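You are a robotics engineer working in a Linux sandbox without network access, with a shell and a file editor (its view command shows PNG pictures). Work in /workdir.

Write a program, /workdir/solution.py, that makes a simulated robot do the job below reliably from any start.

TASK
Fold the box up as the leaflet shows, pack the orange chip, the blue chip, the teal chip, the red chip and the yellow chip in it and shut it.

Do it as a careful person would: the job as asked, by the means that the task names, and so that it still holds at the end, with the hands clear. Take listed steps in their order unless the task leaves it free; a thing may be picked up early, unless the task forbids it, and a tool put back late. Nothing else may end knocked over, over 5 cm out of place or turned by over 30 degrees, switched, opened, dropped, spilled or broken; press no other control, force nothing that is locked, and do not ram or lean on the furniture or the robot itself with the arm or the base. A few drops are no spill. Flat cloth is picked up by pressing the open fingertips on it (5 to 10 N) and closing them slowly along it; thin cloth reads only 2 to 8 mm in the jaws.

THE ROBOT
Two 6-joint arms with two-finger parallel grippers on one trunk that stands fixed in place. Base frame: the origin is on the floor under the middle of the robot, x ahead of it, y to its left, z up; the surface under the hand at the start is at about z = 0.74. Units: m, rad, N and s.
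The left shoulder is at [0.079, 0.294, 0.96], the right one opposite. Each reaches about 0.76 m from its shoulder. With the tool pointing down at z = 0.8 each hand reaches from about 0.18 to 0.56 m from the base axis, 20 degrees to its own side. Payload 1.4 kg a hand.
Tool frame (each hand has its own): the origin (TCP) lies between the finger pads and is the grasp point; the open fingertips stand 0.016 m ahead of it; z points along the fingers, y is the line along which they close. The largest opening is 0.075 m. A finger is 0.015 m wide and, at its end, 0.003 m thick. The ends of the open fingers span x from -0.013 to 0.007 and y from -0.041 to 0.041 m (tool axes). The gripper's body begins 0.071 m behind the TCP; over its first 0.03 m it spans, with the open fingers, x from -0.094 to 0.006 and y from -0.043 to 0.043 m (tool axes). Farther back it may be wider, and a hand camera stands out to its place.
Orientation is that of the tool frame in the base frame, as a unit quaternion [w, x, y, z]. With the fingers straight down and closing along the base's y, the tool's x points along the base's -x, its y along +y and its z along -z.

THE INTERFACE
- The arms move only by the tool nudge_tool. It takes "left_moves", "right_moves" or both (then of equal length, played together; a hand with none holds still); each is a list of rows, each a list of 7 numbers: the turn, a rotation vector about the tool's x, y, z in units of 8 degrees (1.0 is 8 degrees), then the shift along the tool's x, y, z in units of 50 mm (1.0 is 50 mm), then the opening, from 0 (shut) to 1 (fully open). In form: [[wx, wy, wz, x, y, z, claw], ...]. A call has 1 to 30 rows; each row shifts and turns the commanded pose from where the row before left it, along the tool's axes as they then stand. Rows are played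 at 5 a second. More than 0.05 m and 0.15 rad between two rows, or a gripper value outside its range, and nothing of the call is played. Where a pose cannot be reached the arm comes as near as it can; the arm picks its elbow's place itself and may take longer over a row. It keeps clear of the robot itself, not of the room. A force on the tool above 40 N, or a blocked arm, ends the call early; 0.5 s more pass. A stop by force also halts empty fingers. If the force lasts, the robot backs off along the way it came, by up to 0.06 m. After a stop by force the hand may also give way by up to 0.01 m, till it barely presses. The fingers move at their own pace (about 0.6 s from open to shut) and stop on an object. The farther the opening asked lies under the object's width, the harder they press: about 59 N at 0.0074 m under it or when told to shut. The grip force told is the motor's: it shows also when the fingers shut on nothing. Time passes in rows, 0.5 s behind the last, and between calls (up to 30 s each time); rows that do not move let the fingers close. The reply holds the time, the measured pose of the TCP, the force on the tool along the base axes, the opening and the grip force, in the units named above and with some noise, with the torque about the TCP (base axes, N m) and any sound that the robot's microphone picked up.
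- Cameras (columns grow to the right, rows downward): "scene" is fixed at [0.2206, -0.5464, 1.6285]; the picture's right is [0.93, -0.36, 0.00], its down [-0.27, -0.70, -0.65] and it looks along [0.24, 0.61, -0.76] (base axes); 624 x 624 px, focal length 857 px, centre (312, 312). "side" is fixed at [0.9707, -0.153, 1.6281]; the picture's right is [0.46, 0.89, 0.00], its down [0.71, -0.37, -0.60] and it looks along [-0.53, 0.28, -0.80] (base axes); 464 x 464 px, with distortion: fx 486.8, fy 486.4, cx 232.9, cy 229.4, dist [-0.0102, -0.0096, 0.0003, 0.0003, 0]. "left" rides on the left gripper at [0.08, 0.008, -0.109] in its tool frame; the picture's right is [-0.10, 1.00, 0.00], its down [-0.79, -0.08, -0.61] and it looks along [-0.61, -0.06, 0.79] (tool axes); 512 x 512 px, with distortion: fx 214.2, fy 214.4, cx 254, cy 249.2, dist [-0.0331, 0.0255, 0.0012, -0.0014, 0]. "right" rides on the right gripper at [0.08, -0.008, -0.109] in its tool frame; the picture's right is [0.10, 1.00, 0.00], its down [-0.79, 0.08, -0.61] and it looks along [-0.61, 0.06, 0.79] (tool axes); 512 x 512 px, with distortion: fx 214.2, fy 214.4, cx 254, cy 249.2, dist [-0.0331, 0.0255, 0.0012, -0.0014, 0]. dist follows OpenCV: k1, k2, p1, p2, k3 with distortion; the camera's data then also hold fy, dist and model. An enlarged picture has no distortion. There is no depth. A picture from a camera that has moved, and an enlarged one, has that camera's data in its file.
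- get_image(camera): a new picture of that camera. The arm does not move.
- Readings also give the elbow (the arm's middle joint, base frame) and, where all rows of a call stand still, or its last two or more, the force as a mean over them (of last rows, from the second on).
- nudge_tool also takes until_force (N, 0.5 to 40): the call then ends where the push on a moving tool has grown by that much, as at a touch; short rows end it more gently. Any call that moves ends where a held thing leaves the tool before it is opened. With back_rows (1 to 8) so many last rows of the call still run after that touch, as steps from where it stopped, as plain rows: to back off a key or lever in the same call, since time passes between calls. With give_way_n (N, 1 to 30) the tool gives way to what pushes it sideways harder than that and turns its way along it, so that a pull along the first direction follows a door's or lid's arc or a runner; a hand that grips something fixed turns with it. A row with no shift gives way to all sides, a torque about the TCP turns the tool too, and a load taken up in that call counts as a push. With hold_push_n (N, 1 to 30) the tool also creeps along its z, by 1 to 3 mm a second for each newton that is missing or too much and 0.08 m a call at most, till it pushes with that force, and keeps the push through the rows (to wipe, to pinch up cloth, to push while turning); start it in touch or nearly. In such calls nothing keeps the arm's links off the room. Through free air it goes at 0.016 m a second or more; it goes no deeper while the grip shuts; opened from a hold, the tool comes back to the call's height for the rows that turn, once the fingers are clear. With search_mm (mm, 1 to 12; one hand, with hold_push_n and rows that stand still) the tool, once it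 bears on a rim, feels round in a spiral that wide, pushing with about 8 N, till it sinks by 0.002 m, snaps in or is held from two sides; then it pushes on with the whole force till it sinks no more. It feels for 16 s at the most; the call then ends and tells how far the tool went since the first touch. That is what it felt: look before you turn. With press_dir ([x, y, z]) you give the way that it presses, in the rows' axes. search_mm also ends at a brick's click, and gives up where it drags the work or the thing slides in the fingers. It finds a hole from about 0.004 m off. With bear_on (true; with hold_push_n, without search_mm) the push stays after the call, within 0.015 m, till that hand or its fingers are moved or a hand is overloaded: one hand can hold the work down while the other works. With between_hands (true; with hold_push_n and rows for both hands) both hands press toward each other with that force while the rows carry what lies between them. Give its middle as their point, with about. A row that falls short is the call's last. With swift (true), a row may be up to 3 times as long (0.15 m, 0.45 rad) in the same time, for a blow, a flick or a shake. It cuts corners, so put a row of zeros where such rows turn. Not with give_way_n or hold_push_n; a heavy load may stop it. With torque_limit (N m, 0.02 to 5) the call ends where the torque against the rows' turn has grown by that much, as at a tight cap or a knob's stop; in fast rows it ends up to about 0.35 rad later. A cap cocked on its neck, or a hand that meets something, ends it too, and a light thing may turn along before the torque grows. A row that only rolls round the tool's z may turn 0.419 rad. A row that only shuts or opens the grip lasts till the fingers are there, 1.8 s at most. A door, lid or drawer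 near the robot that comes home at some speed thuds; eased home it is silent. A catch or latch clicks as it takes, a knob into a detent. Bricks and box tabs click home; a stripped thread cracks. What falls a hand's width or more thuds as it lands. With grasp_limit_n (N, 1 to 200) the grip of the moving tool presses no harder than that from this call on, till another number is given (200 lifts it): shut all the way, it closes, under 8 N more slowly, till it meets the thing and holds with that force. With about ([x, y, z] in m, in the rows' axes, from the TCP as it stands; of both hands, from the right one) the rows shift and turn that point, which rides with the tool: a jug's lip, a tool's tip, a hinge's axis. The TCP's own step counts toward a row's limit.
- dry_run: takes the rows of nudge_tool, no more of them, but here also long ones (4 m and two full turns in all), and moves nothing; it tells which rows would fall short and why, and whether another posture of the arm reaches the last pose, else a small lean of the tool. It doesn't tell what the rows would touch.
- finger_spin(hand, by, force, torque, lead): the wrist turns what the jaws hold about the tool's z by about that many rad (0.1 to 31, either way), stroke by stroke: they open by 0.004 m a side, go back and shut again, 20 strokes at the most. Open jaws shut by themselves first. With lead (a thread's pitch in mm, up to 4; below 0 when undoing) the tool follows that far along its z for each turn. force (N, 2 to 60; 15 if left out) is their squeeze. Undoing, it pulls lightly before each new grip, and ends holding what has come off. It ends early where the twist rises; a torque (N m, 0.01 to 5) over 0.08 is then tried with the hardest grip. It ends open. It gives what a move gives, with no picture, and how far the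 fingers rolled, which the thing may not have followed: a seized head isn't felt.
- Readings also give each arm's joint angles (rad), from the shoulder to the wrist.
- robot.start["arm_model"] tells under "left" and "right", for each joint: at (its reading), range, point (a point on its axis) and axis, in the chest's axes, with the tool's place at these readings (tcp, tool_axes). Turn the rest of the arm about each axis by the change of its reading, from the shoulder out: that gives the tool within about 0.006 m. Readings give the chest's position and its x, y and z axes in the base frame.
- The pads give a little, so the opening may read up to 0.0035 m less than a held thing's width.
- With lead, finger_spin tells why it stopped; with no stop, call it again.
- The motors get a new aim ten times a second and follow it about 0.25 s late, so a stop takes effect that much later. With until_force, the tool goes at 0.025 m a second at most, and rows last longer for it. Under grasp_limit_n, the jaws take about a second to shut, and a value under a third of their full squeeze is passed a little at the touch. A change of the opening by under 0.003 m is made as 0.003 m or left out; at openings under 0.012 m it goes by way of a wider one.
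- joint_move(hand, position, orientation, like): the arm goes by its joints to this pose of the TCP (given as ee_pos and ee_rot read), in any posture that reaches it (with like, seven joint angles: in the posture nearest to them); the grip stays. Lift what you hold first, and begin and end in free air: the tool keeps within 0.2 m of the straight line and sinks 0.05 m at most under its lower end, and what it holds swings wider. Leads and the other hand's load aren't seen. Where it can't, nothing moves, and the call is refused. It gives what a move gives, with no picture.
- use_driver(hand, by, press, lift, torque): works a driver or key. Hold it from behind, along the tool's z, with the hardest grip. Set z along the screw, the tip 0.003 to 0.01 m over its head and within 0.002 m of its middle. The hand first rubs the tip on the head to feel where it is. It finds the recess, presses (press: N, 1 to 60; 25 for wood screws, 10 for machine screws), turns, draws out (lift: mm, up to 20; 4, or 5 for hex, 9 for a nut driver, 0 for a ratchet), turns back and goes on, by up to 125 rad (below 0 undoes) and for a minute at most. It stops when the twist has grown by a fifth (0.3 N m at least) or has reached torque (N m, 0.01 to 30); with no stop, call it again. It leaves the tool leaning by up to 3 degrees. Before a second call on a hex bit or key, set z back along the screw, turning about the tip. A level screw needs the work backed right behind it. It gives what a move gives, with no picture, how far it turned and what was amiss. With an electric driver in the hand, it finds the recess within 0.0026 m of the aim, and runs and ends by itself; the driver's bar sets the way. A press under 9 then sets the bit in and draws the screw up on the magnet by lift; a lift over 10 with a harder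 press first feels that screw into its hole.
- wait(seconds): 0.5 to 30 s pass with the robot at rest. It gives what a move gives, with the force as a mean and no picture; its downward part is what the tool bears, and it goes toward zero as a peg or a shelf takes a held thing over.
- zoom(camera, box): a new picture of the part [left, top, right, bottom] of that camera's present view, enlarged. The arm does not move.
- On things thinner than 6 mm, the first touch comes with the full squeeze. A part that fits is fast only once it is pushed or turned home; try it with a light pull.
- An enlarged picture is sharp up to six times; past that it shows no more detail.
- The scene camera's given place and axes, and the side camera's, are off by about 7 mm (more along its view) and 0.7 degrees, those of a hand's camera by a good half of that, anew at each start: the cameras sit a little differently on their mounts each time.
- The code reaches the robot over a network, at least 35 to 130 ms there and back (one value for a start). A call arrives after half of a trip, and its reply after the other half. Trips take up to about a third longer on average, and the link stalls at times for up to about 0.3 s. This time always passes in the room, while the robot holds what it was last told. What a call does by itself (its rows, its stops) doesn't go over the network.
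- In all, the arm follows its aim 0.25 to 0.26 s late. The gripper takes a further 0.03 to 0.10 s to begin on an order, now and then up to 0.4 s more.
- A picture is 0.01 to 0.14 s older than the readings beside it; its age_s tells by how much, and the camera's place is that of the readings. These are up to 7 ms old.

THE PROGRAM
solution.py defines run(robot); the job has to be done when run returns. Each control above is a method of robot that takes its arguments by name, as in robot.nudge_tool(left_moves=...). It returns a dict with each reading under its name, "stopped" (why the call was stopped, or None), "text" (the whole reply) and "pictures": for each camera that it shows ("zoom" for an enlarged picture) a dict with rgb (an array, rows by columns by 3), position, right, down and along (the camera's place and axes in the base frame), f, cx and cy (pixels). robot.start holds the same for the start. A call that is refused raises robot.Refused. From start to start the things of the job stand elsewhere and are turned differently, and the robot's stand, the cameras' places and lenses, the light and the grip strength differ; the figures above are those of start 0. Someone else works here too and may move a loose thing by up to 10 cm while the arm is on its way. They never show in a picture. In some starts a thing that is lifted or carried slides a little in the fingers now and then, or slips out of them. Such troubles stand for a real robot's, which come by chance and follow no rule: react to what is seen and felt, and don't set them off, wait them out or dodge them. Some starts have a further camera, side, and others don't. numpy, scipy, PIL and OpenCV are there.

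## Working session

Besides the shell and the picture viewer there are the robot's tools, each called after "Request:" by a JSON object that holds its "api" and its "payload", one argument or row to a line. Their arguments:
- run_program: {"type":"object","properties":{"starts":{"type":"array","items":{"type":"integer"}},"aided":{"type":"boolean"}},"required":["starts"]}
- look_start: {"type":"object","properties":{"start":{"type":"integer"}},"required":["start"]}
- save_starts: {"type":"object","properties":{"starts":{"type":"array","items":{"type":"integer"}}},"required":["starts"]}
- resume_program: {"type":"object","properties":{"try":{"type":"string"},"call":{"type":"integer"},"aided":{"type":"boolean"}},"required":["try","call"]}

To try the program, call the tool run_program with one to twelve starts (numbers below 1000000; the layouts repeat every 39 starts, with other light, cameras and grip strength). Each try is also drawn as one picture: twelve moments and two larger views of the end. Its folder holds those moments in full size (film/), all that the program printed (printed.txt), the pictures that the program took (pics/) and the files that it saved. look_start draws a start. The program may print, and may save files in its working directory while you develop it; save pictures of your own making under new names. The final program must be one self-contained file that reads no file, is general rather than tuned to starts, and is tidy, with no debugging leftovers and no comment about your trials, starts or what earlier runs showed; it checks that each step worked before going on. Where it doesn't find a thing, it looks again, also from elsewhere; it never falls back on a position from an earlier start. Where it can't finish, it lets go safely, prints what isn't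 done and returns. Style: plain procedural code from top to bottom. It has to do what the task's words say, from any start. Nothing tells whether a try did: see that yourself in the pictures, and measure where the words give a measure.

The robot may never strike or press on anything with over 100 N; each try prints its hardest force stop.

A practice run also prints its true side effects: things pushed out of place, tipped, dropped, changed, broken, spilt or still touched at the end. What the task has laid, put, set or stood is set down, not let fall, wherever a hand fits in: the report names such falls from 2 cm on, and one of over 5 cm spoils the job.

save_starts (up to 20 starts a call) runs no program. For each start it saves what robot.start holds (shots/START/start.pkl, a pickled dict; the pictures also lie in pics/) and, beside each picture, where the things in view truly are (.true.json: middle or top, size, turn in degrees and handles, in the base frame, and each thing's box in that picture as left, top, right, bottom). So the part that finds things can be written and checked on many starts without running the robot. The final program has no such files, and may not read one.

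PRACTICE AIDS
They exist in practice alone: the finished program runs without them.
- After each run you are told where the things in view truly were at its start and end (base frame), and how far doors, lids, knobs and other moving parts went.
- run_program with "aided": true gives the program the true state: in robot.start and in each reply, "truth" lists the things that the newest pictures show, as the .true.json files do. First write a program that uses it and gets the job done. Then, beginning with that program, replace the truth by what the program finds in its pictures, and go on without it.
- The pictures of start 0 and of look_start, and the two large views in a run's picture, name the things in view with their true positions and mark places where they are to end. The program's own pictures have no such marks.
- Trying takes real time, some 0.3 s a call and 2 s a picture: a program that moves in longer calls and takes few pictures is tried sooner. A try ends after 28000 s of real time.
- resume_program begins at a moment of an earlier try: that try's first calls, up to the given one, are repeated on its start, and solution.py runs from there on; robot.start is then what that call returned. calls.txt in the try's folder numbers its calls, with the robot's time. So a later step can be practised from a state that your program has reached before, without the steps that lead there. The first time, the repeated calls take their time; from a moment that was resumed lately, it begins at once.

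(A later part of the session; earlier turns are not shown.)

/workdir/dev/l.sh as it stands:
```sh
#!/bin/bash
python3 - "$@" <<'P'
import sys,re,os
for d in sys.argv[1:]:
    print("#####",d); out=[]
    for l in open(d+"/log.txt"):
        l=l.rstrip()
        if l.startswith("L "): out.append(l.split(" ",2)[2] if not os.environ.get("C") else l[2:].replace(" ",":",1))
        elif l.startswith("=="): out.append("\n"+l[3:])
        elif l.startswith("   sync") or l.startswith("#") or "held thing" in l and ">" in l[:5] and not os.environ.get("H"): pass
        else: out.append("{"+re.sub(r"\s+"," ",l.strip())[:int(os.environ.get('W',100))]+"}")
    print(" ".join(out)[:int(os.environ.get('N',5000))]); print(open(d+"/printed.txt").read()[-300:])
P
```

Request:
{"api": "run_program", "payload": {
  "starts": [39,40,41,46,49,50,53,66],
  "aided": true
}}

```text
start 39: the program ran to its end; ended at 881 s after 444 calls; force stops 2, the hardest at 40 N; side effects: none; picture: runs/099_start39/film.png
truly, at the start (base frame, m): box middle [0.349, 0.309, 0.741], turned 124.0 degrees; orange chip middle [0.522, -0.123, 0.757], turned 93.0 degrees; box inside top [0.348, 0.308, 0.743], turned 124.0 degrees; blue chip middle [0.479, -0.033, 0.757], turned 88.0 degrees; teal chip middle [0.434, -0.122, 0.757], turned 90.0 degrees; red chip middle [0.391, -0.032, 0.757], turned 94.0 degrees; yellow chip middle [0.346, -0.122, 0.757], turned 87.0 degrees; blue work shorts middle [0.349, -0.569, 0.773], its own corners (two of the hem, then the upper outer ends) [[0.303, -0.559, 0.741], [0.312, -0.688, 0.741], [0.417, -0.687, 0.746], [0.442, -0.539, 0.742]], the middle of its top edge [0.369, -0.645, 0.741], 18% lying open; box left back ear middle [0.34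, 0.16, 0.741], turned to 0.0 degrees (shut 90.0, open 0.0); box left lid wing middle [0.26, 0.118, 0.741], turned to 0.0 degrees (shut 90.0, open 0.0); box back wall middle [0.273, 0.258, 0.741], turned to -0.0 degrees (shut 90.0, open 0.0); box lid middle [0.201, 0.21, 0.741], turned to -0.0 degrees (shut 90.0, open 0.0); box left side middle [0.416, 0.21, 0.741], turned to 0.0 degrees (shut 90.0, open 0.0); box lid flap middle [0.133, 0.164, 0.741], turned to -0.0 degrees (shut 90.0, open 0.0); box right lid wing middle [0.138, 0.299, 0.741], turned to 0.0 degrees (shut 90.0, open 0.0); yellow cloth middle [0.511, -0.259, 0.757], its own corners [[0.499, -0.277, 0.754], [0.387, -0.255, 0.749], [0.551, -0.199, 0.741], [0.627, -0.305, 0.741]], 28% lying open
truly, at the end (base frame, m): box middle [0.402, 0.278, 0.742], turned 24.0 degrees; orange chip middle [0.522, -0.123, 0.757], turned 93.0 degrees; box inside top [0.402, 0.279, 0.743], turned 24.0 degrees; blue chip middle [0.479, -0.033, 0.757], turned 88.0 degrees; teal chip middle [0.434, -0.122, 0.757], turned 90.0 degrees; red chip middle [0.391, -0.032, 0.757], turned 94.0 degrees; yellow chip middle [0.346, -0.122, 0.757], turned 87.0 degrees; box lid flap middle [0.298, 0.516, 0.742], turned to 0.1 degrees (shut 90.0, open 0.0); box lid middle [0.331, 0.441, 0.742], turned to -0.0 degrees (shut 90.0, open 0.0); box right lid wing middle [0.43, 0.487, 0.742], turned to 0.3 degrees (shut 90.0, open 0.0); box left lid wing middle [0.23, 0.4, 0.742], turned to 1.2 degrees (shut 90.0, open 0.0); yellow cloth middle [0.511, -0.259, 0.757], its own corners [[0.499, -0.277, 0.754], [0.387, -0.255, 0.749], [0.551, -0.199, 0.741], [0.627, -0.305, 0.741]], 28% lying open; box back wall middle [0.366, 0.362, 0.742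], turned to -0.0 degrees (shut 90.0, open 0.0); box right back ear middle [0.469, 0.385, 0.774], turned to 76.3 degrees (shut 90.0, open 0.0); box left back ear middle [0.304, 0.308, 0.77], turned to 85.1 degrees (shut 90.0, open 0.0); chip board middle [0.434, -0.077, 0.744], turned 90.0 degrees
truly, parts that move: box left back ear turns from 90 (shut) to 0 (open) degrees: 0 at the start, -18.9 to 143.3 on the way, 85.1 at the end; box left lid wing turns from 90 (shut) to 0 (open) degrees: 0 at the start, 0 to 1.3 on the way, 1.2 at the end; box back wall turns from 90 (shut) to 0 (open) degrees: -0 at the start, -1.8 to 2.3 on the way, -0 at the end; box lid turns from 90 (shut) to 0 (open) degrees: -0 at the start, -0.3 to 0.3 on the way, -0 at the end; box left side turns from 90 (shut) to 0 (open) degrees: 0 at the start, 0 to 143.4 on the way, 74.2 at the end; box lid flap turns from 90 (shut) to 0 (open) degrees: -0 at the start, -0 to 0.1 on the way, 0.1 at the end; box right lid wing turns from 90 (shut) to 0 (open) degrees: 0 at the start, 0 to 0.3 on the way, 0.3 at the end; box front wall turns from 90 (shut) to 0 (open) degrees: -0 at the start, -0.1 to 48.1 on the way, 4.4 at the end
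Stopped: the right front ear does not stay folded. Not done: fold the ears, fold the front wall, crease the wings and the flap, raise the back wall, put the box ready, pack the orange chip, pack the blue chip, pack the teal chip, pack the red chip, pack the yellow chip, shut the lid.

start 40: the program ran to its end; ended at 2019 s after 1011 calls; force stops 4, the hardest at 47 N; side effects: none; picture: runs/099_start40/film.png
truly, at the start (base frame, m): box middle [0.409, 0.159, 0.741], turned -87.0 degrees; orange chip middle [0.575, -0.228, 0.757], turned 78.0 degrees; box inside top [0.411, 0.16, 0.743], turned -87.0 degrees; blue chip middle [0.555, -0.13, 0.757], turned 73.0 degrees; teal chip middle [0.49, -0.205, 0.757], turned 75.0 degrees; red chip middle [0.47, -0.107, 0.757], turned 79.0 degrees; yellow chip middle [0.405, -0.182, 0.757], turned 72.0 degrees; box right front ear middle [0.322, 0.035, 0.741], turned to -0.0 degrees (shut 90.0, open 0.0); box inner wall middle [0.266, 0.151, 0.741], turned to 0.0 degrees (shut 90.0, open 0.0); box wall top middle [0.292, 0.152, 0.741], turned to -0.0 degrees (shut 90.0, open 0.0); box front wall middle [0.317, 0.154, 0.741], turned to -0.0 degrees (shut 90.0, open 0.0); box right side middle [0.416, 0.04, 0.741], turned to 0.0 degrees (shut 90.0, open 0.0); box left front ear middle [0.308, 0.273, 0.741], turned to -0.0 degrees (shut 90.0, open 0.0); blue work shorts middle [0.399, -0.669, 0.773], its own corners (two of the hem, then the upper outer ends) [[0.353, -0.659, 0.741], [0.362, -0.788, 0.741], [0.466, -0.787, 0.746], [0.492, -0.639, 0.742]], the middle of its top edge [0.419, -0.745, 0.741], 18% lying open; box left side middle [0.402, 0.278, 0.741], turned to 0.0 degrees (shut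 90.0, open 0.0); box right back ear middle [0.507, 0.046, 0.741], turned to 0.0 degrees (shut 90.0, open 0.0)
truly, at the end (base frame, m): box middle [0.372, 0.201, 0.741], turned -27.0 degrees; orange chip middle [0.334, 0.261, 0.751], turned 150.0 degrees; box inside top [0.373, 0.202, 0.743], turned -27.0 degrees; blue chip middle [0.441, 0.207, 0.751], turned 65.0 degrees; teal chip middle [0.39, 0.234, 0.751], turned 153.0 degrees; red chip middle [0.334, 0.197, 0.751], turned 64.0 degrees; yellow chip middle [0.396, 0.166, 0.751], turned 63.0 degrees; chip board middle [0.501, -0.162, 0.744], turned 75.0 degrees; yellow cloth middle [0.561, -0.359, 0.757], its own corners [[0.549, -0.377, 0.754], [0.437, -0.355, 0.749], [0.601, -0.299, 0.741], [0.676, -0.405, 0.741]], 28% lying open; box left back ear middle [0.338, 0.292, 0.764], turned to 89.4 degrees (shut 90.0, open 0.0); box back wall middle [0.404, 0.263, 0.764], turned to 87.6 degrees (shut 90.0, open 0.0); box left lid wing middle [0.292, 0.247, 0.767], turned to 87.9 degrees (shut 90.0, open 0.0); box left side middle [0.286, 0.244, 0.764], turned to 89.6 degrees (shut 90.0, open 0.0); box lid middle [0.375, 0.207, 0.783], turned to 95.0 degrees (shut 90.0, open 0.0); box right back ear middle [0.465, 0.228, 0.764], turned to 89.4 degrees (shut 90.0, open 0.0); box left front ear middle [0.282, 0.173, 0.764], turned to 89.6 degrees (shut 90.0, open 0.0)
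truly, parts that move: box right front ear turns from 90 (shut) to 0 (open) degrees: -0 at the start, -9.5 to 142.9 on the way, 89.6 at the end; box inner wall turns from 90 (shut) to 0 (open) degrees: 0 at the start, -1.2 to 110.3 on the way, 96.2 at the end; box wall top turns from 90 (shut) to 0 (open) degrees: -0 at the start, -0.1 to 127 on the way, 82.9 at the end; box front wall turns from 90 (shut) to 0 (open) degrees: -0 at the start, -0.2 to 93 on the way, 89.4 at the end; box right side turns from 90 (shut) to 0 (open) degrees: 0 at the start, 0 to 139 on the way, 89.6 at the end; box left front ear turns from 90 (shut) to 0 (open) degrees: -0 at the start, -1.9 to 136.8 on the way, 89.6 at the end; box left side turns from 90 (shut) to 0 (open) degrees: 0 at the start, 0 to 135.2 on the way, 89.6 at the end; box right back ear turns from 90 (shut) to 0 (open) degrees: 0 at the start, -9.5 to 135.8 on the way, 89.4 at the end
The box is folded, packed and shut.

start 41: the program ran to its end; ended at 1666 s after 825 calls; force stops 0; side effects: none; picture: runs/099_start41/film.png
truly, at the start (base frame, m): box middle [0.296, 0.239, 0.741], turned -92.0 degrees; orange chip middle [0.248, -0.029, 0.757], turned -84.0 degrees; box inside top [0.297, 0.239, 0.743], turned -92.0 degrees; blue chip middle [0.298, -0.116, 0.757], turned -89.0 degrees; teal chip middle [0.336, -0.024, 0.757], turned -87.0 degrees; red chip middle [0.386, -0.111, 0.757], turned -83.0 degrees; yellow chip middle [0.424, -0.018, 0.757], turned -90.0 degrees; chip board middle [0.339, -0.069, 0.744], turned -87.0 degrees; box right back ear middle [0.383, 0.118, 0.741], turned to 0.0 degrees (shut 90.0, open 0.0); box back wall middle [0.387, 0.237, 0.741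], turned to -0.0 degrees (shut 90.0, open 0.0); box right side middle [0.292, 0.12, 0.741], turned to 0.0 degrees (shut 90.0, open 0.0); box right lid wing middle [0.474, 0.125, 0.741], turned to 0.0 degrees (shut 90.0, open 0.0); box lid middle [0.474, 0.234, 0.741], turned to 0.0 degrees (shut 90.0, open 0.0); box right front ear middle [0.198, 0.123, 0.741], turned to -0.0 degrees (shut 90.0, open 0.0); box front wall middle [0.204, 0.242, 0.741], turned to -0.0 degrees (shut 90.0, open 0.0); box left back ear middle [0.39, 0.356, 0.741], turned to 0.0 degrees (shut 90.0, open 0.0)
truly, at the end (base frame, m): box middle [0.363, 0.19, 0.741], turned -26.0 degrees; orange chip middle [0.328, 0.247, 0.751], turned -118.0 degrees; box inside top [0.364, 0.192, 0.743], turned -26.0 degrees; blue chip middle [0.435, 0.192, 0.751], turned -116.0 degrees; teal chip middle [0.383, 0.221, 0.751], turned -117.0 degrees; red chip middle [0.326, 0.183, 0.751], turned -27.0 degrees; yellow chip middle [0.388, 0.154, 0.751], turned -115.0 degrees; yellow cloth middle [0.461, -0.259, 0.757], its own corners [[0.449, -0.277, 0.754], [0.337, -0.255, 0.749], [0.501, -0.199, 0.741], [0.577, -0.305, 0.741]], 28% lying open; box left back ear middle [0.328, 0.281, 0.764], turned to 89.4 degrees (shut 90.0, open 0.0); chip board middle [0.339, -0.068, 0.744], turned -87.0 degrees; blue work shorts middle [0.299, -0.569, 0.773], its own corners (two of the hem, then the upper outer ends) [[0.253, -0.559, 0.741], [0.262, -0.688, 0.741], [0.367, -0.687, 0.746], [0.392, -0.539, 0.742]], the middle of its top edge [0.319, -0.645, 0.741], 18% lying open; box back wall middle [0.394, 0.253, 0.764], turned to 87.3 degrees (shut 90.0, open 0.0); box left lid wing middle [0.282, 0.235, 0.768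], turned to 87.6 degrees (shut 90.0, open 0.0); box left side middle [0.276, 0.232, 0.764], turned to 89.7 degrees (shut 90.0, open 0.0); box lid middle [0.366, 0.197, 0.785], turned to 94.4 degrees (shut 90.0, open 0.0); box right back ear middle [0.456, 0.219, 0.764], turned to 89.4 degrees (shut 90.0, open 0.0)
truly, parts that move: box right back ear turns from 90 (shut) to 0 (open) degrees: 0 at the start, -14.9 to 142 on the way, 89.4 at the end; box back wall turns from 90 (shut) to 0 (open) degrees: -0 at the start, -0.9 to 90.8 on the way, 87.3 at the end; box right side turns from 90 (shut) to 0 (open) degrees: 0 at the start, 0 to 141.5 on the way, 89.7 at the end; box right lid wing turns from 90 (shut) to 0 (open) degrees: 0 at the start, 0 to 145 on the way, 87.6 at the end; box lid turns from 90 (shut) to 0 (open) degrees: 0 at the start, -0.3 to 94.4 on the way, 94.4 at the end; box right front ear turns from 90 (shut) to 0 (open) degrees: -0 at the start, -14.9 to 137.9 on the way, 89.6 at the end; box front wall turns from 90 (shut) to 0 (open) degrees: -0 at the start, -0.3 to 92.8 on the way, 89.4 at the end; box left back ear turns from 90 (shut) to 0 (open) degrees: 0 at the start, -8.2 to 137.2 on the way, 89.4 at the end
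The box is folded, packed and shut.

start 46: the program ran to its end; ended at 1865 s after 986 calls; force stops 2, the hardest at 42 N; side effects: none; picture: runs/099_start46/film.png
truly, at the start (base frame, m): box middle [0.503, 0.311, 0.741], turned -114.0 degrees; orange chip middle [0.521, -0.088, 0.757], turned 107.0 degrees; box inside top [0.504, 0.31, 0.743], turned -114.0 degrees; blue chip middle [0.457, -0.01, 0.757], turned 102.0 degrees; teal chip middle [0.435, -0.108, 0.757], turned 104.0 degrees; red chip middle [0.371, -0.031, 0.757], turned 108.0 degrees; yellow chip middle [0.35, -0.129, 0.757], turned 101.0 degrees; box right front ear middle [0.368, 0.241, 0.741], turned to -0.0 degrees (shut 90.0, open 0.0); box right side middle [0.454, 0.202, 0.741], turned to 0.0 degrees (shut 90.0, open 0.0); box front wall middle [0.419, 0.348, 0.741], turned to -0.0 degrees (shut 90.0, open 0.0); blue work shorts middle [0.399, -0.569, 0.773], its own corners (two of the hem, then the upper outer ends) [[0.353, -0.559, 0.741], [0.362, -0.688, 0.741], [0.467, -0.687, 0.746], [0.492, -0.539, 0.742]], the middle of its top edge [0.419, -0.645, 0.741], 18% lying open; box wall top middle [0.395, 0.359, 0.741], turned to -0.0 degrees (shut 90.0, open 0.0); box inner wall middle [0.372, 0.369, 0.741], turned to 0.0 degrees (shut 90.0, open 0.0); box right back ear middle [0.537, 0.165, 0.741], turned to 0.0 degrees (shut 90.0, open 0.0); box back wall middle [0.586, 0.274, 0.741], turned to -0.0 degrees (shut 90.0, open 0.0); chip board middle [0.424, -0.065, 0.744], turned 104.0 degrees
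truly, at the end (base frame, m): box middle [0.38, 0.193, 0.741], turned -27.0 degrees; orange chip middle [0.344, 0.252, 0.751], turned 150.0 degrees; box inside top [0.381, 0.195, 0.743], turned -27.0 degrees; blue chip middle [0.448, 0.194, 0.751], turned 152.0 degrees; teal chip middle [0.399, 0.227, 0.751], turned 153.0 degrees; red chip middle [0.343, 0.192, 0.751], turned 153.0 degrees; yellow chip middle [0.403, 0.157, 0.751], turned 152.0 degrees; yellow cloth middle [0.561, -0.259, 0.757], its own corners [[0.549, -0.277, 0.754], [0.437, -0.255, 0.749], [0.601, -0.199, 0.741], [0.677, -0.305, 0.741]], 28% lying open; box left back ear middle [0.347, 0.284, 0.764], turned to 89.4 degrees (shut 90.0, open 0.0); chip board middle [0.425, -0.065, 0.744], turned 104.0 degrees; blue work shorts middle [0.399, -0.569, 0.773], its own corners (two of the hem, then the upper outer ends) [[0.353, -0.559, 0.741], [0.362, -0.688, 0.741], [0.467, -0.687, 0.746], [0.492, -0.539, 0.742]], the middle of its top edge [0.419, -0.645, 0.741], 18% lying open; box back wall middle [0.412, 0.256, 0.764], turned to 87.3 degrees (shut 90.0, open 0.0); box left lid wing middle [0.3, 0.239, 0.767], turned to 88.8 degrees (shut 90.0, open 0.0); box left side middle [0.294, 0.237, 0.764], turned to 89.7 degrees (shut 90.0, open 0.0); box lid middle [0.384, 0.2, 0.784], turned to 94.9 degrees (shut 90.0, open 0.0); box right back ear middle [0.474, 0.22, 0.764], turned to 89.4 degrees (shut 90.0, open 0.0)
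truly, parts that move: box right front ear turns from 90 (shut) to 0 (open) degrees: -0 at the start, -5.9 to 143.3 on the way, 89.6 at the end; box right side turns from 90 (shut) to 0 (open) degrees: 0 at the start, 0 to 137.3 on the way, 88.8 at the end; box front wall turns from 90 (shut) to 0 (open) degrees: -0 at the start, -0.1 to 92.9 on the way, 89.4 at the end; box wall top turns from 90 (shut) to 0 (open) degrees: -0 at the start, -0 to 123.1 on the way, 81.8 at the end; box inner wall turns from 90 (shut) to 0 (open) degrees: 0 at the start, -0.9 to 109.8 on the way, 97.2 at the end; box right back ear turns from 90 (shut) to 0 (open) degrees: 0 at the start, -5.8 to 138.1 on the way, 89.4 at the end; box back wall turns from 90 (shut) to 0 (open) degrees: -0 at the start, -1 to 90.7 on the way, 87.3 at the end; box left front ear turns from 90 (shut) to 0 (open) degrees: -0 at the start, -6.8 to 137 on the way, 89.6 at the end
The box is folded, packed and shut.

start 49: the program ran to its end; ended at 1687 s after 878 calls; force stops 1, the hardest at 40 N; side effects: none; picture: runs/099_start49/film.png
truly, at the start (base frame, m): box middle [0.375, 0.153, 0.741], turned -33.0 degrees; orange chip middle [0.25, -0.068, 0.757], turned -95.0 degrees; box inside top [0.375, 0.154, 0.743], turned -33.0 degrees; blue chip middle [0.281, -0.164, 0.757], turned -100.0 degrees; teal chip middle [0.337, -0.081, 0.757], turned -98.0 degrees; red chip middle [0.368, -0.176, 0.757], turned -94.0 degrees; yellow chip middle [0.425, -0.094, 0.757], turned -101.0 degrees; chip board middle [0.331, -0.125, 0.744], turned -98.0 degrees; box front wall middle [0.324, 0.076, 0.741], turned to -0.0 degrees (shut 90.0, open 0.0); box inner wall middle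 [0.296, 0.033, 0.741], turned to 0.0 degrees (shut 90.0, open 0.0); box wall top middle [0.31, 0.054, 0.741], turned to -0.0 degrees (shut 90.0, open 0.0); box left front ear middle [0.223, 0.139, 0.741], turned to -0.0 degrees (shut 90.0, open 0.0); box left side middle [0.275, 0.218, 0.741], turned to 0.0 degrees (shut 90.0, open 0.0); box right front ear middle [0.422, 0.009, 0.741], turned to -0.0 degrees (shut 90.0, open 0.0); box back wall middle [0.425, 0.229, 0.741], turned to -0.0 degrees (shut 90.0, open 0.0); box left back ear middle [0.325, 0.294, 0.741], turned to 0.0 degrees (shut 90.0, open 0.0)
truly, at the end (base frame, m): box middle [0.371, 0.195, 0.741], turned -26.0 degrees; orange chip middle [0.333, 0.254, 0.751], turned -118.0 degrees; box inside top [0.372, 0.197, 0.743], turned -26.0 degrees; blue chip middle [0.438, 0.199, 0.751], turned -116.0 degrees; teal chip middle [0.385, 0.227, 0.751], turned -116.0 degrees; red chip middle [0.332, 0.19, 0.751], turned -27.0 degrees; yellow chip middle [0.393, 0.161, 0.751], turned -116.0 degrees; yellow cloth middle [0.462, -0.309, 0.757], its own corners [[0.449, -0.327, 0.754], [0.337, -0.305, 0.749], [0.501, -0.249, 0.741], [0.577, -0.355, 0.741]], 28% lying open; chip board middle [0.331, -0.125, 0.744], turned -98.0 degrees; box left back ear middle [0.336, 0.286, 0.764], turned to 90.0 degrees (shut 90.0, open 0.0); box back wall middle [0.402, 0.258, 0.764], turned to 87.5 degrees (shut 90.0, open 0.0); box left lid wing middle [0.29, 0.241, 0.766], turned to 87.6 degrees (shut 90.0, open 0.0); box left side middle [0.284, 0.238, 0.764], turned to 89.7 degrees (shut 90.0, open 0.0); box lid middle [0.374, 0.201, 0.783], turned to 95.4 degrees (shut 90.0, open 0.0); box right back ear middle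 [0.464, 0.223, 0.764], turned to 89.8 degrees (shut 90.0, open 0.0); blue work shorts middle [0.299, -0.619, 0.773], its own corners (two of the hem, then the upper outer ends) [[0.254, -0.609, 0.741], [0.262, -0.738, 0.741], [0.367, -0.737, 0.746], [0.392, -0.589, 0.742]], the middle of its top edge [0.319, -0.695, 0.741], 18% lying open
truly, parts that move: box front wall turns from 90 (shut) to 0 (open) degrees: -0 at the start, -0.1 to 92.3 on the way, 89.4 at the end; box inner wall turns from 90 (shut) to 0 (open) degrees: 0 at the start, -1 to 109.6 on the way, 96.5 at the end; box wall top turns from 90 (shut) to 0 (open) degrees: -0 at the start, -0 to 121.1 on the way, 83 at the end; box left front ear turns from 90 (shut) to 0 (open) degrees: -0 at the start, -3.1 to 139.9 on the way, 89.6 at the end; box left side turns from 90 (shut) to 0 (open) degrees: 0 at the start, 0 to 135.9 on the way, 89.7 at the end; box right front ear turns from 90 (shut) to 0 (open) degrees: -0 at the start, -20.4 to 140.1 on the way, 89.6 at the end; box back wall turns from 90 (shut) to 0 (open) degrees: -0 at the start, -0.7 to 90.7 on the way, 87.5 at the end; box left back ear turns from 90 (shut) to 0 (open) degrees: 0 at the start, -3 to 148.3 on the way, 90 at the end
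The box is folded, packed and shut.

start 50: the program ran to its end; ended at 1886 s after 951 calls; force stops 3, the hardest at 40 N; side effects: none; picture: runs/099_start50/film.png
truly, at the start (base frame, m): box middle [0.516, 0.326, 0.741], turned -19.0 degrees; orange chip middle [0.418, 0.0, 0.757], turned -73.0 degrees; box inside top [0.517, 0.328, 0.743], turned -19.0 degrees; blue chip middle [0.483, -0.076, 0.757], turned -78.0 degrees; teal chip middle [0.503, 0.022, 0.757], turned -76.0 degrees; red chip middle [0.568, -0.055, 0.757], turned -72.0 degrees; yellow chip middle [0.589, 0.043, 0.757], turned -79.0 degrees; box left front ear middle [0.373, 0.277, 0.741], turned to -0.0 degrees (shut 90.0, open 0.0); box left side middle [0.404, 0.366, 0.741], turned to 0.0 degrees (shut 90.0, open 0.0); box front wall middle [0.486, 0.24, 0.741], turned to -0.0 degrees (shut 90.0, open 0.0); box wall top middle [0.477, 0.215, 0.741], turned to -0.0 degrees (shut 90.0, open 0.0); box inner wall middle [0.469, 0.191, 0.741], turned to 0.0 degrees (shut 90.0, open 0.0); box left back ear middle [0.434, 0.452, 0.741], turned to 0.0 degrees (shut 90.0, open 0.0); box back wall middle [0.547, 0.413, 0.741], turned to -0.0 degrees (shut 90.0, open 0.0); box left lid wing middle [0.474, 0.533, 0.741], turned to 0.0 degrees (shut 90.0, open 0.0); box right front ear middle [0.597, 0.198, 0.741], turned to -0.0 degrees (shut 90.0, open 0.0)
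truly, at the end (base frame, m): box middle [0.359, 0.144, 0.741], turned -26.0 degrees; orange chip middle [0.321, 0.202, 0.751], turned -29.0 degrees; box inside top [0.36, 0.145, 0.743], turned -26.0 degrees; blue chip middle [0.428, 0.151, 0.751], turned -24.0 degrees; teal chip middle [0.375, 0.177, 0.751], turned -26.0 degrees; red chip middle [0.321, 0.142, 0.751], turned -26.0 degrees; yellow chip middle [0.381, 0.112, 0.751], turned -26.0 degrees; box left lid wing middle [0.312, 0.256, 0.843], turned to 88.6 degrees (shut 90.0, open 0.0); blue work shorts middle [0.449, -0.519, 0.773], its own corners (two of the hem, then the upper outer ends) [[0.403, -0.509, 0.741], [0.412, -0.638, 0.741], [0.517, -0.637, 0.746], [0.542, -0.489, 0.742]], the middle of its top edge [0.469, -0.595, 0.741], 18% lying open; box lid flap middle [0.394, 0.213, 0.911], turned to 67.6 degrees (shut 90.0, open 0.0); box lid middle [0.402, 0.23, 0.841], turned to 40.6 degrees (shut 90.0, open 0.0); yellow cloth middle [0.611, -0.209, 0.757], its own corners [[0.599, -0.227, 0.754], [0.487, -0.205, 0.749], [0.651, -0.149, 0.741], [0.727, -0.255, 0.741]], 28% lying open; box left back ear middle [0.325, 0.236, 0.764], turned to 86.0 degrees (shut 90.0, open 0.0); box back wall middle [0.396, 0.219, 0.759], turned to 50.8 degrees (shut 90.0, open 0.0); chip board middle [0.515, -0.029, 0.744], turned -74.0 degrees; box right lid wing middle [0.478, 0.173, 0.843], turned to 86.9 degrees (shut 90.0, open 0.0)
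truly, parts that move: box left front ear turns from 90 (shut) to 0 (open) degrees: -0 at the start, -4.5 to 138.8 on the way, 89.6 at the end; box left side turns from 90 (shut) to 0 (open) degrees: 0 at the start, 0 to 137.2 on the way, 88.9 at the end; box front wall turns from 90 (shut) to 0 (open) degrees: -0 at the start, -0.4 to 92.2 on the way, 89.4 at the end; box wall top turns from 90 (shut) to 0 (open) degrees: -0 at the start, -0.1 to 118 on the way, 86.1 at the end; box inner wall turns from 90 (shut) to 0 (open) degrees: 0 at the start, -1.2 to 110.4 on the way, 93 at the end; box left back ear turns from 90 (shut) to 0 (open) degrees: 0 at the start, -4.5 to 139.2 on the way, 86 at the end; box back wall turns from 90 (shut) to 0 (open) degrees: -0 at the start, -0.5 to 90.7 on the way, 50.8 at the end; box left lid wing turns from 90 (shut) to 0 (open) degrees: 0 at the start, 0 to 148.4 on the way, 88.6 at the end
Stopped: the lid does not stay shut. Not done: shut the lid.

start 53: the program ran to its end; ended at 1945 s after 954 calls; force stops 2, the hardest at 40 N; side effects: none; picture: runs/099_start53/film.png
truly, at the start (base frame, m): box middle [0.336, 0.269, 0.741], turned -76.0 degrees; orange chip middle [0.272, 0.01, 0.757], turned -69.0 degrees; box inside top [0.338, 0.269, 0.743], turned -76.0 degrees; blue chip middle [0.342, -0.062, 0.757], turned -74.0 degrees; teal chip middle [0.356, 0.037, 0.757], turned -72.0 degrees; red chip middle [0.426, -0.035, 0.757], turned -68.0 degrees; yellow chip middle [0.44, 0.064, 0.757], turned -75.0 degrees; box right side middle [0.365, 0.153, 0.741], turned to 0.0 degrees (shut 90.0, open 0.0); box front wall middle [0.247, 0.247, 0.741], turned to -0.0 degrees (shut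 90.0, open 0.0); box right front ear middle [0.273, 0.131, 0.741], turned to -0.0 degrees (shut 90.0, open 0.0); chip board middle [0.37, -0.006, 0.744], turned -72.0 degrees; box wall top middle [0.222, 0.24, 0.741], turned to -0.0 degrees (shut 90.0, open 0.0); box back wall middle [0.425, 0.291, 0.741], turned to -0.0 degrees (shut 90.0, open 0.0); box right back ear middle [0.453, 0.175, 0.741], turned to 0.0 degrees (shut 90.0, open 0.0); box inner wall middle [0.197, 0.234, 0.741], turned to 0.0 degrees (shut 90.0, open 0.0); box left side middle [0.308, 0.384, 0.741], turned to 0.0 degrees (shut 90.0, open 0.0)
truly, at the end (base frame, m): box middle [0.359, 0.155, 0.741], turned -20.0 degrees; orange chip middle [0.317, 0.209, 0.751], turned -114.0 degrees; box inside top [0.36, 0.156, 0.743], turned -20.0 degrees; blue chip middle [0.429, 0.167, 0.751], turned -20.0 degrees; teal chip middle [0.371, 0.186, 0.751], turned -21.0 degrees; red chip middle [0.322, 0.146, 0.751], turned -21.0 degrees; yellow chip middle [0.385, 0.124, 0.751], turned -21.0 degrees; yellow cloth middle [0.461, -0.209, 0.757], its own corners [[0.449, -0.227, 0.754], [0.337, -0.205, 0.749], [0.501, -0.149, 0.741], [0.577, -0.255, 0.741]], 28% lying open; blue work shorts middle [0.299, -0.519, 0.773], its own corners (two of the hem, then the upper outer ends) [[0.253, -0.509, 0.741], [0.262, -0.638, 0.741], [0.367, -0.637, 0.746], [0.392, -0.489, 0.742]], the middle of its top edge [0.319, -0.595, 0.741], 18% lying open; chip board middle [0.369, -0.047, 0.744], turned -82.0 degrees; box left back ear middle [0.315, 0.241, 0.764], turned to 89.4 degrees (shut 90.0, open 0.0); box back wall middle [0.384, 0.22, 0.764], turned to 87.4 degrees (shut 90.0, open 0.0); box left lid wing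 middle [0.274, 0.192, 0.766], turned to 87.6 degrees (shut 90.0, open 0.0); box left side middle [0.269, 0.188, 0.764], turned to 89.6 degrees (shut 90.0, open 0.0); box right back ear middle [0.449, 0.192, 0.764], turned to 89.6 degrees (shut 90.0, open 0.0); box lid middle [0.362, 0.161, 0.783], turned to 95.5 degrees (shut 90.0, open 0.0)
truly, parts that move: box right side turns from 90 (shut) to 0 (open) degrees: 0 at the start, 0 to 141.5 on the way, 89.6 at the end; box front wall turns from 90 (shut) to 0 (open) degrees: -0 at the start, -0.1 to 91.3 on the way, 89.4 at the end; box right front ear turns from 90 (shut) to 0 (open) degrees: -0 at the start, -12.9 to 145.1 on the way, 89.6 at the end; box wall top turns from 90 (shut) to 0 (open) degrees: -0 at the start, -0 to 126.6 on the way, 91.1 at the end; box back wall turns from 90 (shut) to 0 (open) degrees: -0 at the start, -0.6 to 90.7 on the way, 87.4 at the end; box right back ear turns from 90 (shut) to 0 (open) degrees: 0 at the start, -12.9 to 141.2 on the way, 89.6 at the end; box inner wall turns from 90 (shut) to 0 (open) degrees: 0 at the start, -1.2 to 110 on the way, 89.5 at the end; box left side turns from 90 (shut) to 0 (open) degrees: 0 at the start, 0 to 136.4 on the way, 89.6 at the end
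The box is folded, packed and shut.

start 66: the program ran to its end; ended at 1687 s after 876 calls; force stops 2, the hardest at 46 N; side effects: none; picture: runs/099_start66/film.png
truly, at the start (base frame, m): box middle [0.279, 0.084, 0.741], turned -57.0 degrees; orange chip middle [0.427, -0.226, 0.757], turned 99.0 degrees; box inside top [0.28, 0.085, 0.743], turned -57.0 degrees; blue chip middle [0.373, -0.141, 0.757], turned 94.0 degrees; teal chip middle [0.339, -0.236, 0.757], turned 96.0 degrees; red chip middle [0.286, -0.151, 0.757], turned 100.0 degrees; yellow chip middle [0.252, -0.245, 0.757], turned 93.0 degrees; box front wall middle [0.202, 0.033, 0.741], turned to -0.0 degrees (shut 90.0, open 0.0); chip board middle [0.334, -0.191, 0.744], turned 96.0 degrees; yellow cloth middle [0.461, -0.409, 0.757], its own corners [[0.449, -0.427, 0.754], [0.337, -0.405, 0.749], [0.501, -0.349, 0.741], [0.576, -0.455, 0.741]], 28% lying open; box wall top middle [0.18, 0.019, 0.741], turned to -0.0 degrees (shut 90.0, open 0.0); box right side middle [0.344, -0.016, 0.741], turned to 0.0 degrees (shut 90.0, open 0.0); box inner wall middle [0.159, 0.005, 0.741], turned to 0.0 degrees (shut 90.0, open 0.0); box right front ear middle [0.265, -0.067, 0.741], turned to -0.0 degrees (shut 90.0, open 0.0); box back wall middle [0.355, 0.134, 0.741], turned to -0.0 degrees (shut 90.0, open 0.0); box left side middle [0.213, 0.183, 0.741], turned to 0.0 degrees (shut 90.0, open 0.0)
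truly, at the end (base frame, m): box middle [0.357, 0.189, 0.741], turned -28.0 degrees; orange chip middle [0.321, 0.247, 0.751], turned 152.0 degrees; box inside top [0.358, 0.19, 0.743], turned -28.0 degrees; blue chip middle [0.426, 0.191, 0.751], turned 151.0 degrees; teal chip middle [0.374, 0.221, 0.751], turned 152.0 degrees; red chip middle [0.322, 0.188, 0.751], turned 61.0 degrees; yellow chip middle [0.382, 0.153, 0.751], turned 61.0 degrees; chip board middle [0.335, -0.191, 0.744], turned 96.0 degrees; yellow cloth middle [0.461, -0.409, 0.757], its own corners [[0.449, -0.427, 0.754], [0.337, -0.405, 0.749], [0.501, -0.349, 0.741], [0.576, -0.455, 0.741]], 28% lying open; box left back ear middle [0.325, 0.28, 0.764], turned to 89.4 degrees (shut 90.0, open 0.0); box back wall middle [0.39, 0.251, 0.764], turned to 88.0 degrees (shut 90.0, open 0.0); box left lid wing middle [0.277, 0.236, 0.766], turned to 87.6 degrees (shut 90.0, open 0.0); box left side middle [0.272, 0.233, 0.764], turned to 89.6 degrees (shut 90.0, open 0.0); box lid middle [0.36, 0.194, 0.783], turned to 94.7 degrees (shut 90.0, open 0.0); box right back ear middle [0.451, 0.214, 0.764], turned to 89.4 degrees (shut 90.0, open 0.0); box left front ear middle [0.266, 0.162, 0.764], turned to 89.6 degrees (shut 90.0, open 0.0)
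truly, parts that move: box front wall turns from 90 (shut) to 0 (open) degrees: -0 at the start, -0.1 to 91.2 on the way, 89.4 at the end; box wall top turns from 90 (shut) to 0 (open) degrees: -0 at the start, -0 to 129.5 on the way, 89.6 at the end; box right side turns from 90 (shut) to 0 (open) degrees: 0 at the start, 0 to 141.5 on the way, 89.6 at the end; box inner wall turns from 90 (shut) to 0 (open) degrees: 0 at the start, -1.2 to 108.4 on the way, 90.9 at the end; box right front ear turns from 90 (shut) to 0 (open) degrees: -0 at the start, -14.8 to 143.4 on the way, 89.6 at the end; box back wall turns from 90 (shut) to 0 (open) degrees: -0 at the start, -0.5 to 90.7 on the way, 88 at the end; box left side turns from 90 (shut) to 0 (open) degrees: 0 at the start, 0 to 138.4 on the way, 89.6 at the end; box left lid wing turns from 90 (shut) to 0 (open) degrees: 0 at the start, 0 to 141.7 on the way, 87.6 at the end
The box is folded, packed and shut.
```

```bash
cd /workdir/runs; cp ../solution.py ../old/solution_099.py; C=1 ../dev/l.sh 099_start39 099_start50 099_start53
```

```text
##### 099_start39

calibrate @0 t=0 lv 0 0 {cal 30 right 14 worst [4. 4. 4. 8.]} {gauge [-7. -2.] -0.1} 
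find_board @99 t=107 lv 0 0 
fold_sides @103 t=115 lv 0 0 113:slide(mv2,12) {BLOCKED roll_up row 10 (left): 40 N [1128, 316]} 125:r(rs14) {BLOCKED roll_up row 3 (left): 40 N [1113, 316]} 137:r(rs14) 149:r:Fals(rs32) 162:r+(rs72) 177:r+(rs80) 188:carry() {BLOCKED carry the left cannot reach [0.52 0.31 0.84] [1035, 380]} 191:carry() {BLOCKED carry the left cannot reach [0.52 0.3 0.84] [1035, 380]} 194:carry() 204:carry(mv-2,-8) 214:r:Fals(ls8) 224:r:Fals(ls14) 234:r:Fals(ls28) 246:r+(ls73) 261:r+(ls78) 276:r+(ls84)* 
fold_ears @276 t=491 lv 1 0 288:e(rbe57) 299:e(rbe82) 312:e(lbe62) 324:e(lbe84) 334:carry() 347:e(rfe54 err-4,0,-0) 370:e(rfe-2/5 mv-18,48)*** 380:carry() 394:e(rfe-2/3 err-4,-1,1) 413:e(rfe0)** 426:e(rfe2) 439:e(rfe4) {ERR Stuck('the right front ear does not stay folded') [('fold_ears', 1487), ('fold_ear', 1218)]}
Stopped: the right front ear does not stay folded. Not done: fold the ears, fold the front wall, crease the wings and the flap, raise the back wall, put the box ready, pack the orange chip, pack the blue chip, pack the teal chip, pack the red chip, pack the yellow chip, shut the lid.

##### 099_start50

calibrate @0 t=0 lv 0 0 {cal 30 right 14 worst [3. 3. 3. 4.]} {gauge [5. 0.] 0.1} 
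find_board @99 t=116 lv 0 0 
fold_sides @103 t=124 lv 0 0 114:slide(mv16,8) 124:r:Fals(rs16) 138:r:Fals(rs36)* 150:r+(rs76) 162:r+(rs86) 172:carry() 181:r:Fals(ls4) 191:r:Fals(ls6) 203:r:Fals(ls22) 213:r:Fals(ls37) 225:r+(ls76) 240:r+(ls80) 
fold_ears @240 t=464 lv -1 0 253:e(rbe48) 264:e(rbe84) 277:e(lbe52) 289:e(lbe82) 299:carry(mv-10,3) 311:e(rfe40) 323:e(rfe84) 342:e(lfe46)** 354:e(lfe84) 364:square_up(rs84) 373:square_up(ls83) 
fold_front_wall @373 t=733 lv -2 0 385:r:Fals(wt8) 396:r:Fals(wt16) 409:r:Fals(wt21)* 423:r:Fals(wt28)* 436:r+(wt68) 446:carry() 451:(fw2) 512:wrap_wall(fw90 wt81/70 iw96/108 mv-2,-8 err-0,-4,0) {> 521 heard: click, click} 525:seat_tabs(fw90 wt82 iw96) 
crease_lid @525 t=1022 lv -3 -1 541:r:Fals(rw8 mv6,3)** 557:r:Fals(rw40/34)** 569:r+(rw76) 584:r+(rw84 mv7,-1)* 596:r+(rw88) 606:carry() {BLOCKED roll_up row 2 (left): 40 N [1113, 316]} 617:r(lw0) 629:r:Fals(lw8)* 640:r:Fals(lw36) 653:r+(lw75) 666:r+(lw84) {BLOCKED roll_up row 2 (left): 40 N [1113, 316]} 678:r(lw84) 691:r+(lw88) 701:carry() 715:r:Fals(f20)* 731:r+(f62)* 
fold_back_wall @731 t=1520 lv 0 -1 743:tip_back(bw37) 
ready_to_pack @743 t=1556 lv 0 -1 753:carry(err3,-2,0) 758:(mv-5,4) 
pack orange @758 t=1585 lv 0 -1 {orange at 413,1 e0,1,0} 779:put_chip() {orange in -45,35,-0 e3,1,0} 
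pack blue @779 t=1610 lv 0 -1 {blue at 475,-76 e-2,-0,0} 800:put_chip() {blue in 49,34,-1 e-1,1,0} 
pack teal @800 t=1638 lv 0 -1 {teal at 496,21 e-2,-1,0} 828:put_chip() {teal in 1,35,-1 e0,1,0} 
pack red @828 t=1674 lv 0 -1 {red at 559,-57 e-3,-2,0} 849:put_chip() {red in -33,-18,-1 e2,-0,0} 
pack yellow @849 t=1700 lv 0 -1 {yellow at 578,42 e-5,-1,0} {BLOCKED put_chip the fingers missed the chip [1365]} 862:put_chip() {yellow none} {yellow at 510,0 e-3,-1,0} 883:put_chip() {yellow in 34,-17,-0 e0,3,0} 
shut @883 t=1742 lv 0 -1 905:lower_lid(bw49? l52 f24 mv3,6 err-3,3,-0) 930:lower_lid(bw43? l54/42 f53/68 mv10,-55)* {BLOCKED lower_lid row 6 (left): 40 N [1421, 316]} 947:lower_lid(bw46? l52/41 f50/68) {ERR Stuck('the lid does not stay shut') [('shut', 1450)]}
Stopped: the lid does not stay shut. Not done: shut the lid.

##### 099_start53

calibrate @0 t=0 lv 0 0 {cal 28 right 12 worst [3. 3. 3. 4.]} {gauge [ 1. -4.] -0.6} 
find_board @99 t=113 lv 0 0 
fold_sides @103 t=121 lv 0 0 114:r:Fals(rs14) 124:r:Fals(rs36/32) 136:r+(rs77) 148:r+(rs84) 158:carry() 169:r:Fals(ls10) 179:r:Fals(ls28) 191:r+(ls74) 209:r+(ls80)* 
fold_ears @209 t=421 lv -2 0 222:e(rbe38) 234:e(rbe84) 247:e(lbe52) 258:e(lbe82) 268:carry() 281:e(rfe42) 293:e(rfe88) 309:e(lfe52)* 321:e(lfe82) 330:square_up(rs84) 338:square_up(ls82) 
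fold_front_wall @338 t=683 lv 0 0 349:r:Fals(wt10) 360:r:Fals(wt22/17 mv13,7) 377:r+(wt39 mv10,-1)* 390:r+(wt62 mv5,-4) 403:r+(wt72) 413:carry() 418:(fw-1) 478:wrap_wall(fw90 wt81/70 iw96/107) {> 484 heard: click, click} 489:seat_tabs(fw90 wt82 iw96) 
crease_lid @489 t=1005 lv -1 -2 498:r:Fals(rw4) 515:r:Fals(rw28)** 527:r+(rw70) 539:r+(rw83 mv6,-0) 551:r+(rw86) 561:carry() 570:r:Fals(lw2) 582:r:Fals(lw14)* {BLOCKED roll_up row 3 (left): 40 N [1113, 316]} 597:r(lw14)* {BLOCKED roll_up row 2 (left): 40 N [1113, 316]} 612:r(lw12)* 625:r:Fals(lw38)* 640:r+(lw70 err-2,3,0)* 656:r+(lw80)* 671:r+(lw89)* 681:carry() 692:r:Fals(f8) 706:r:Fals(f32)* 719:r+(f66 mv-0,7) 
fold_back_wall @719 t=1541 lv -1 -2 731:tip_back(bw35) 
ready_to_pack @731 t=1578 lv -1 -2 741:carry() 746:() 
pack orange @746 t=1605 lv -1 -2 {orange at 276,15 e2,1,0} 767:put_chip() {orange in -46,34,2 e1,-1,0} 
pack blue @767 t=1632 lv -1 -2 {blue at 345,-57 e1,1,0} 788:put_chip() {blue in 47,32,-2 e-1,-1,0} 
pack teal @788 t=1658 lv -1 -2 {teal at 359,41 e1,-0,0} 816:put_chip() {teal in -2,32,1 e-1,-0,0} 
pack red @816 t=1696 lv -1 -2 {red at 427,-31 e-2,-1,0} 837:put_chip() {red in -32,-19,-1 e3,1,0} 
pack yellow @837 t=1720 lv -1 -2 {yellow at 439,68 e-2,-1,0} {BLOCKED put_chip row 7 (right): the held thing left the tool; the commanded pose is now [1372, 316]} 853:put_chip() {yellow none} {yellow at 406,70 e-2,-1,0} 874:put_chip() {yellow in 34,-19,-1 e-0,1,0} 
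shut @874 t=1761 lv -1 -2 903:lower_lid(bw49? l53 f24 mv2,7) 928:lower_lid(bw49? l57/51 f35/44 mv6,-78)* 950:lower_lid(bw89? l95 f68/82 mv2,6)
The box is folded, packed and shut.
```

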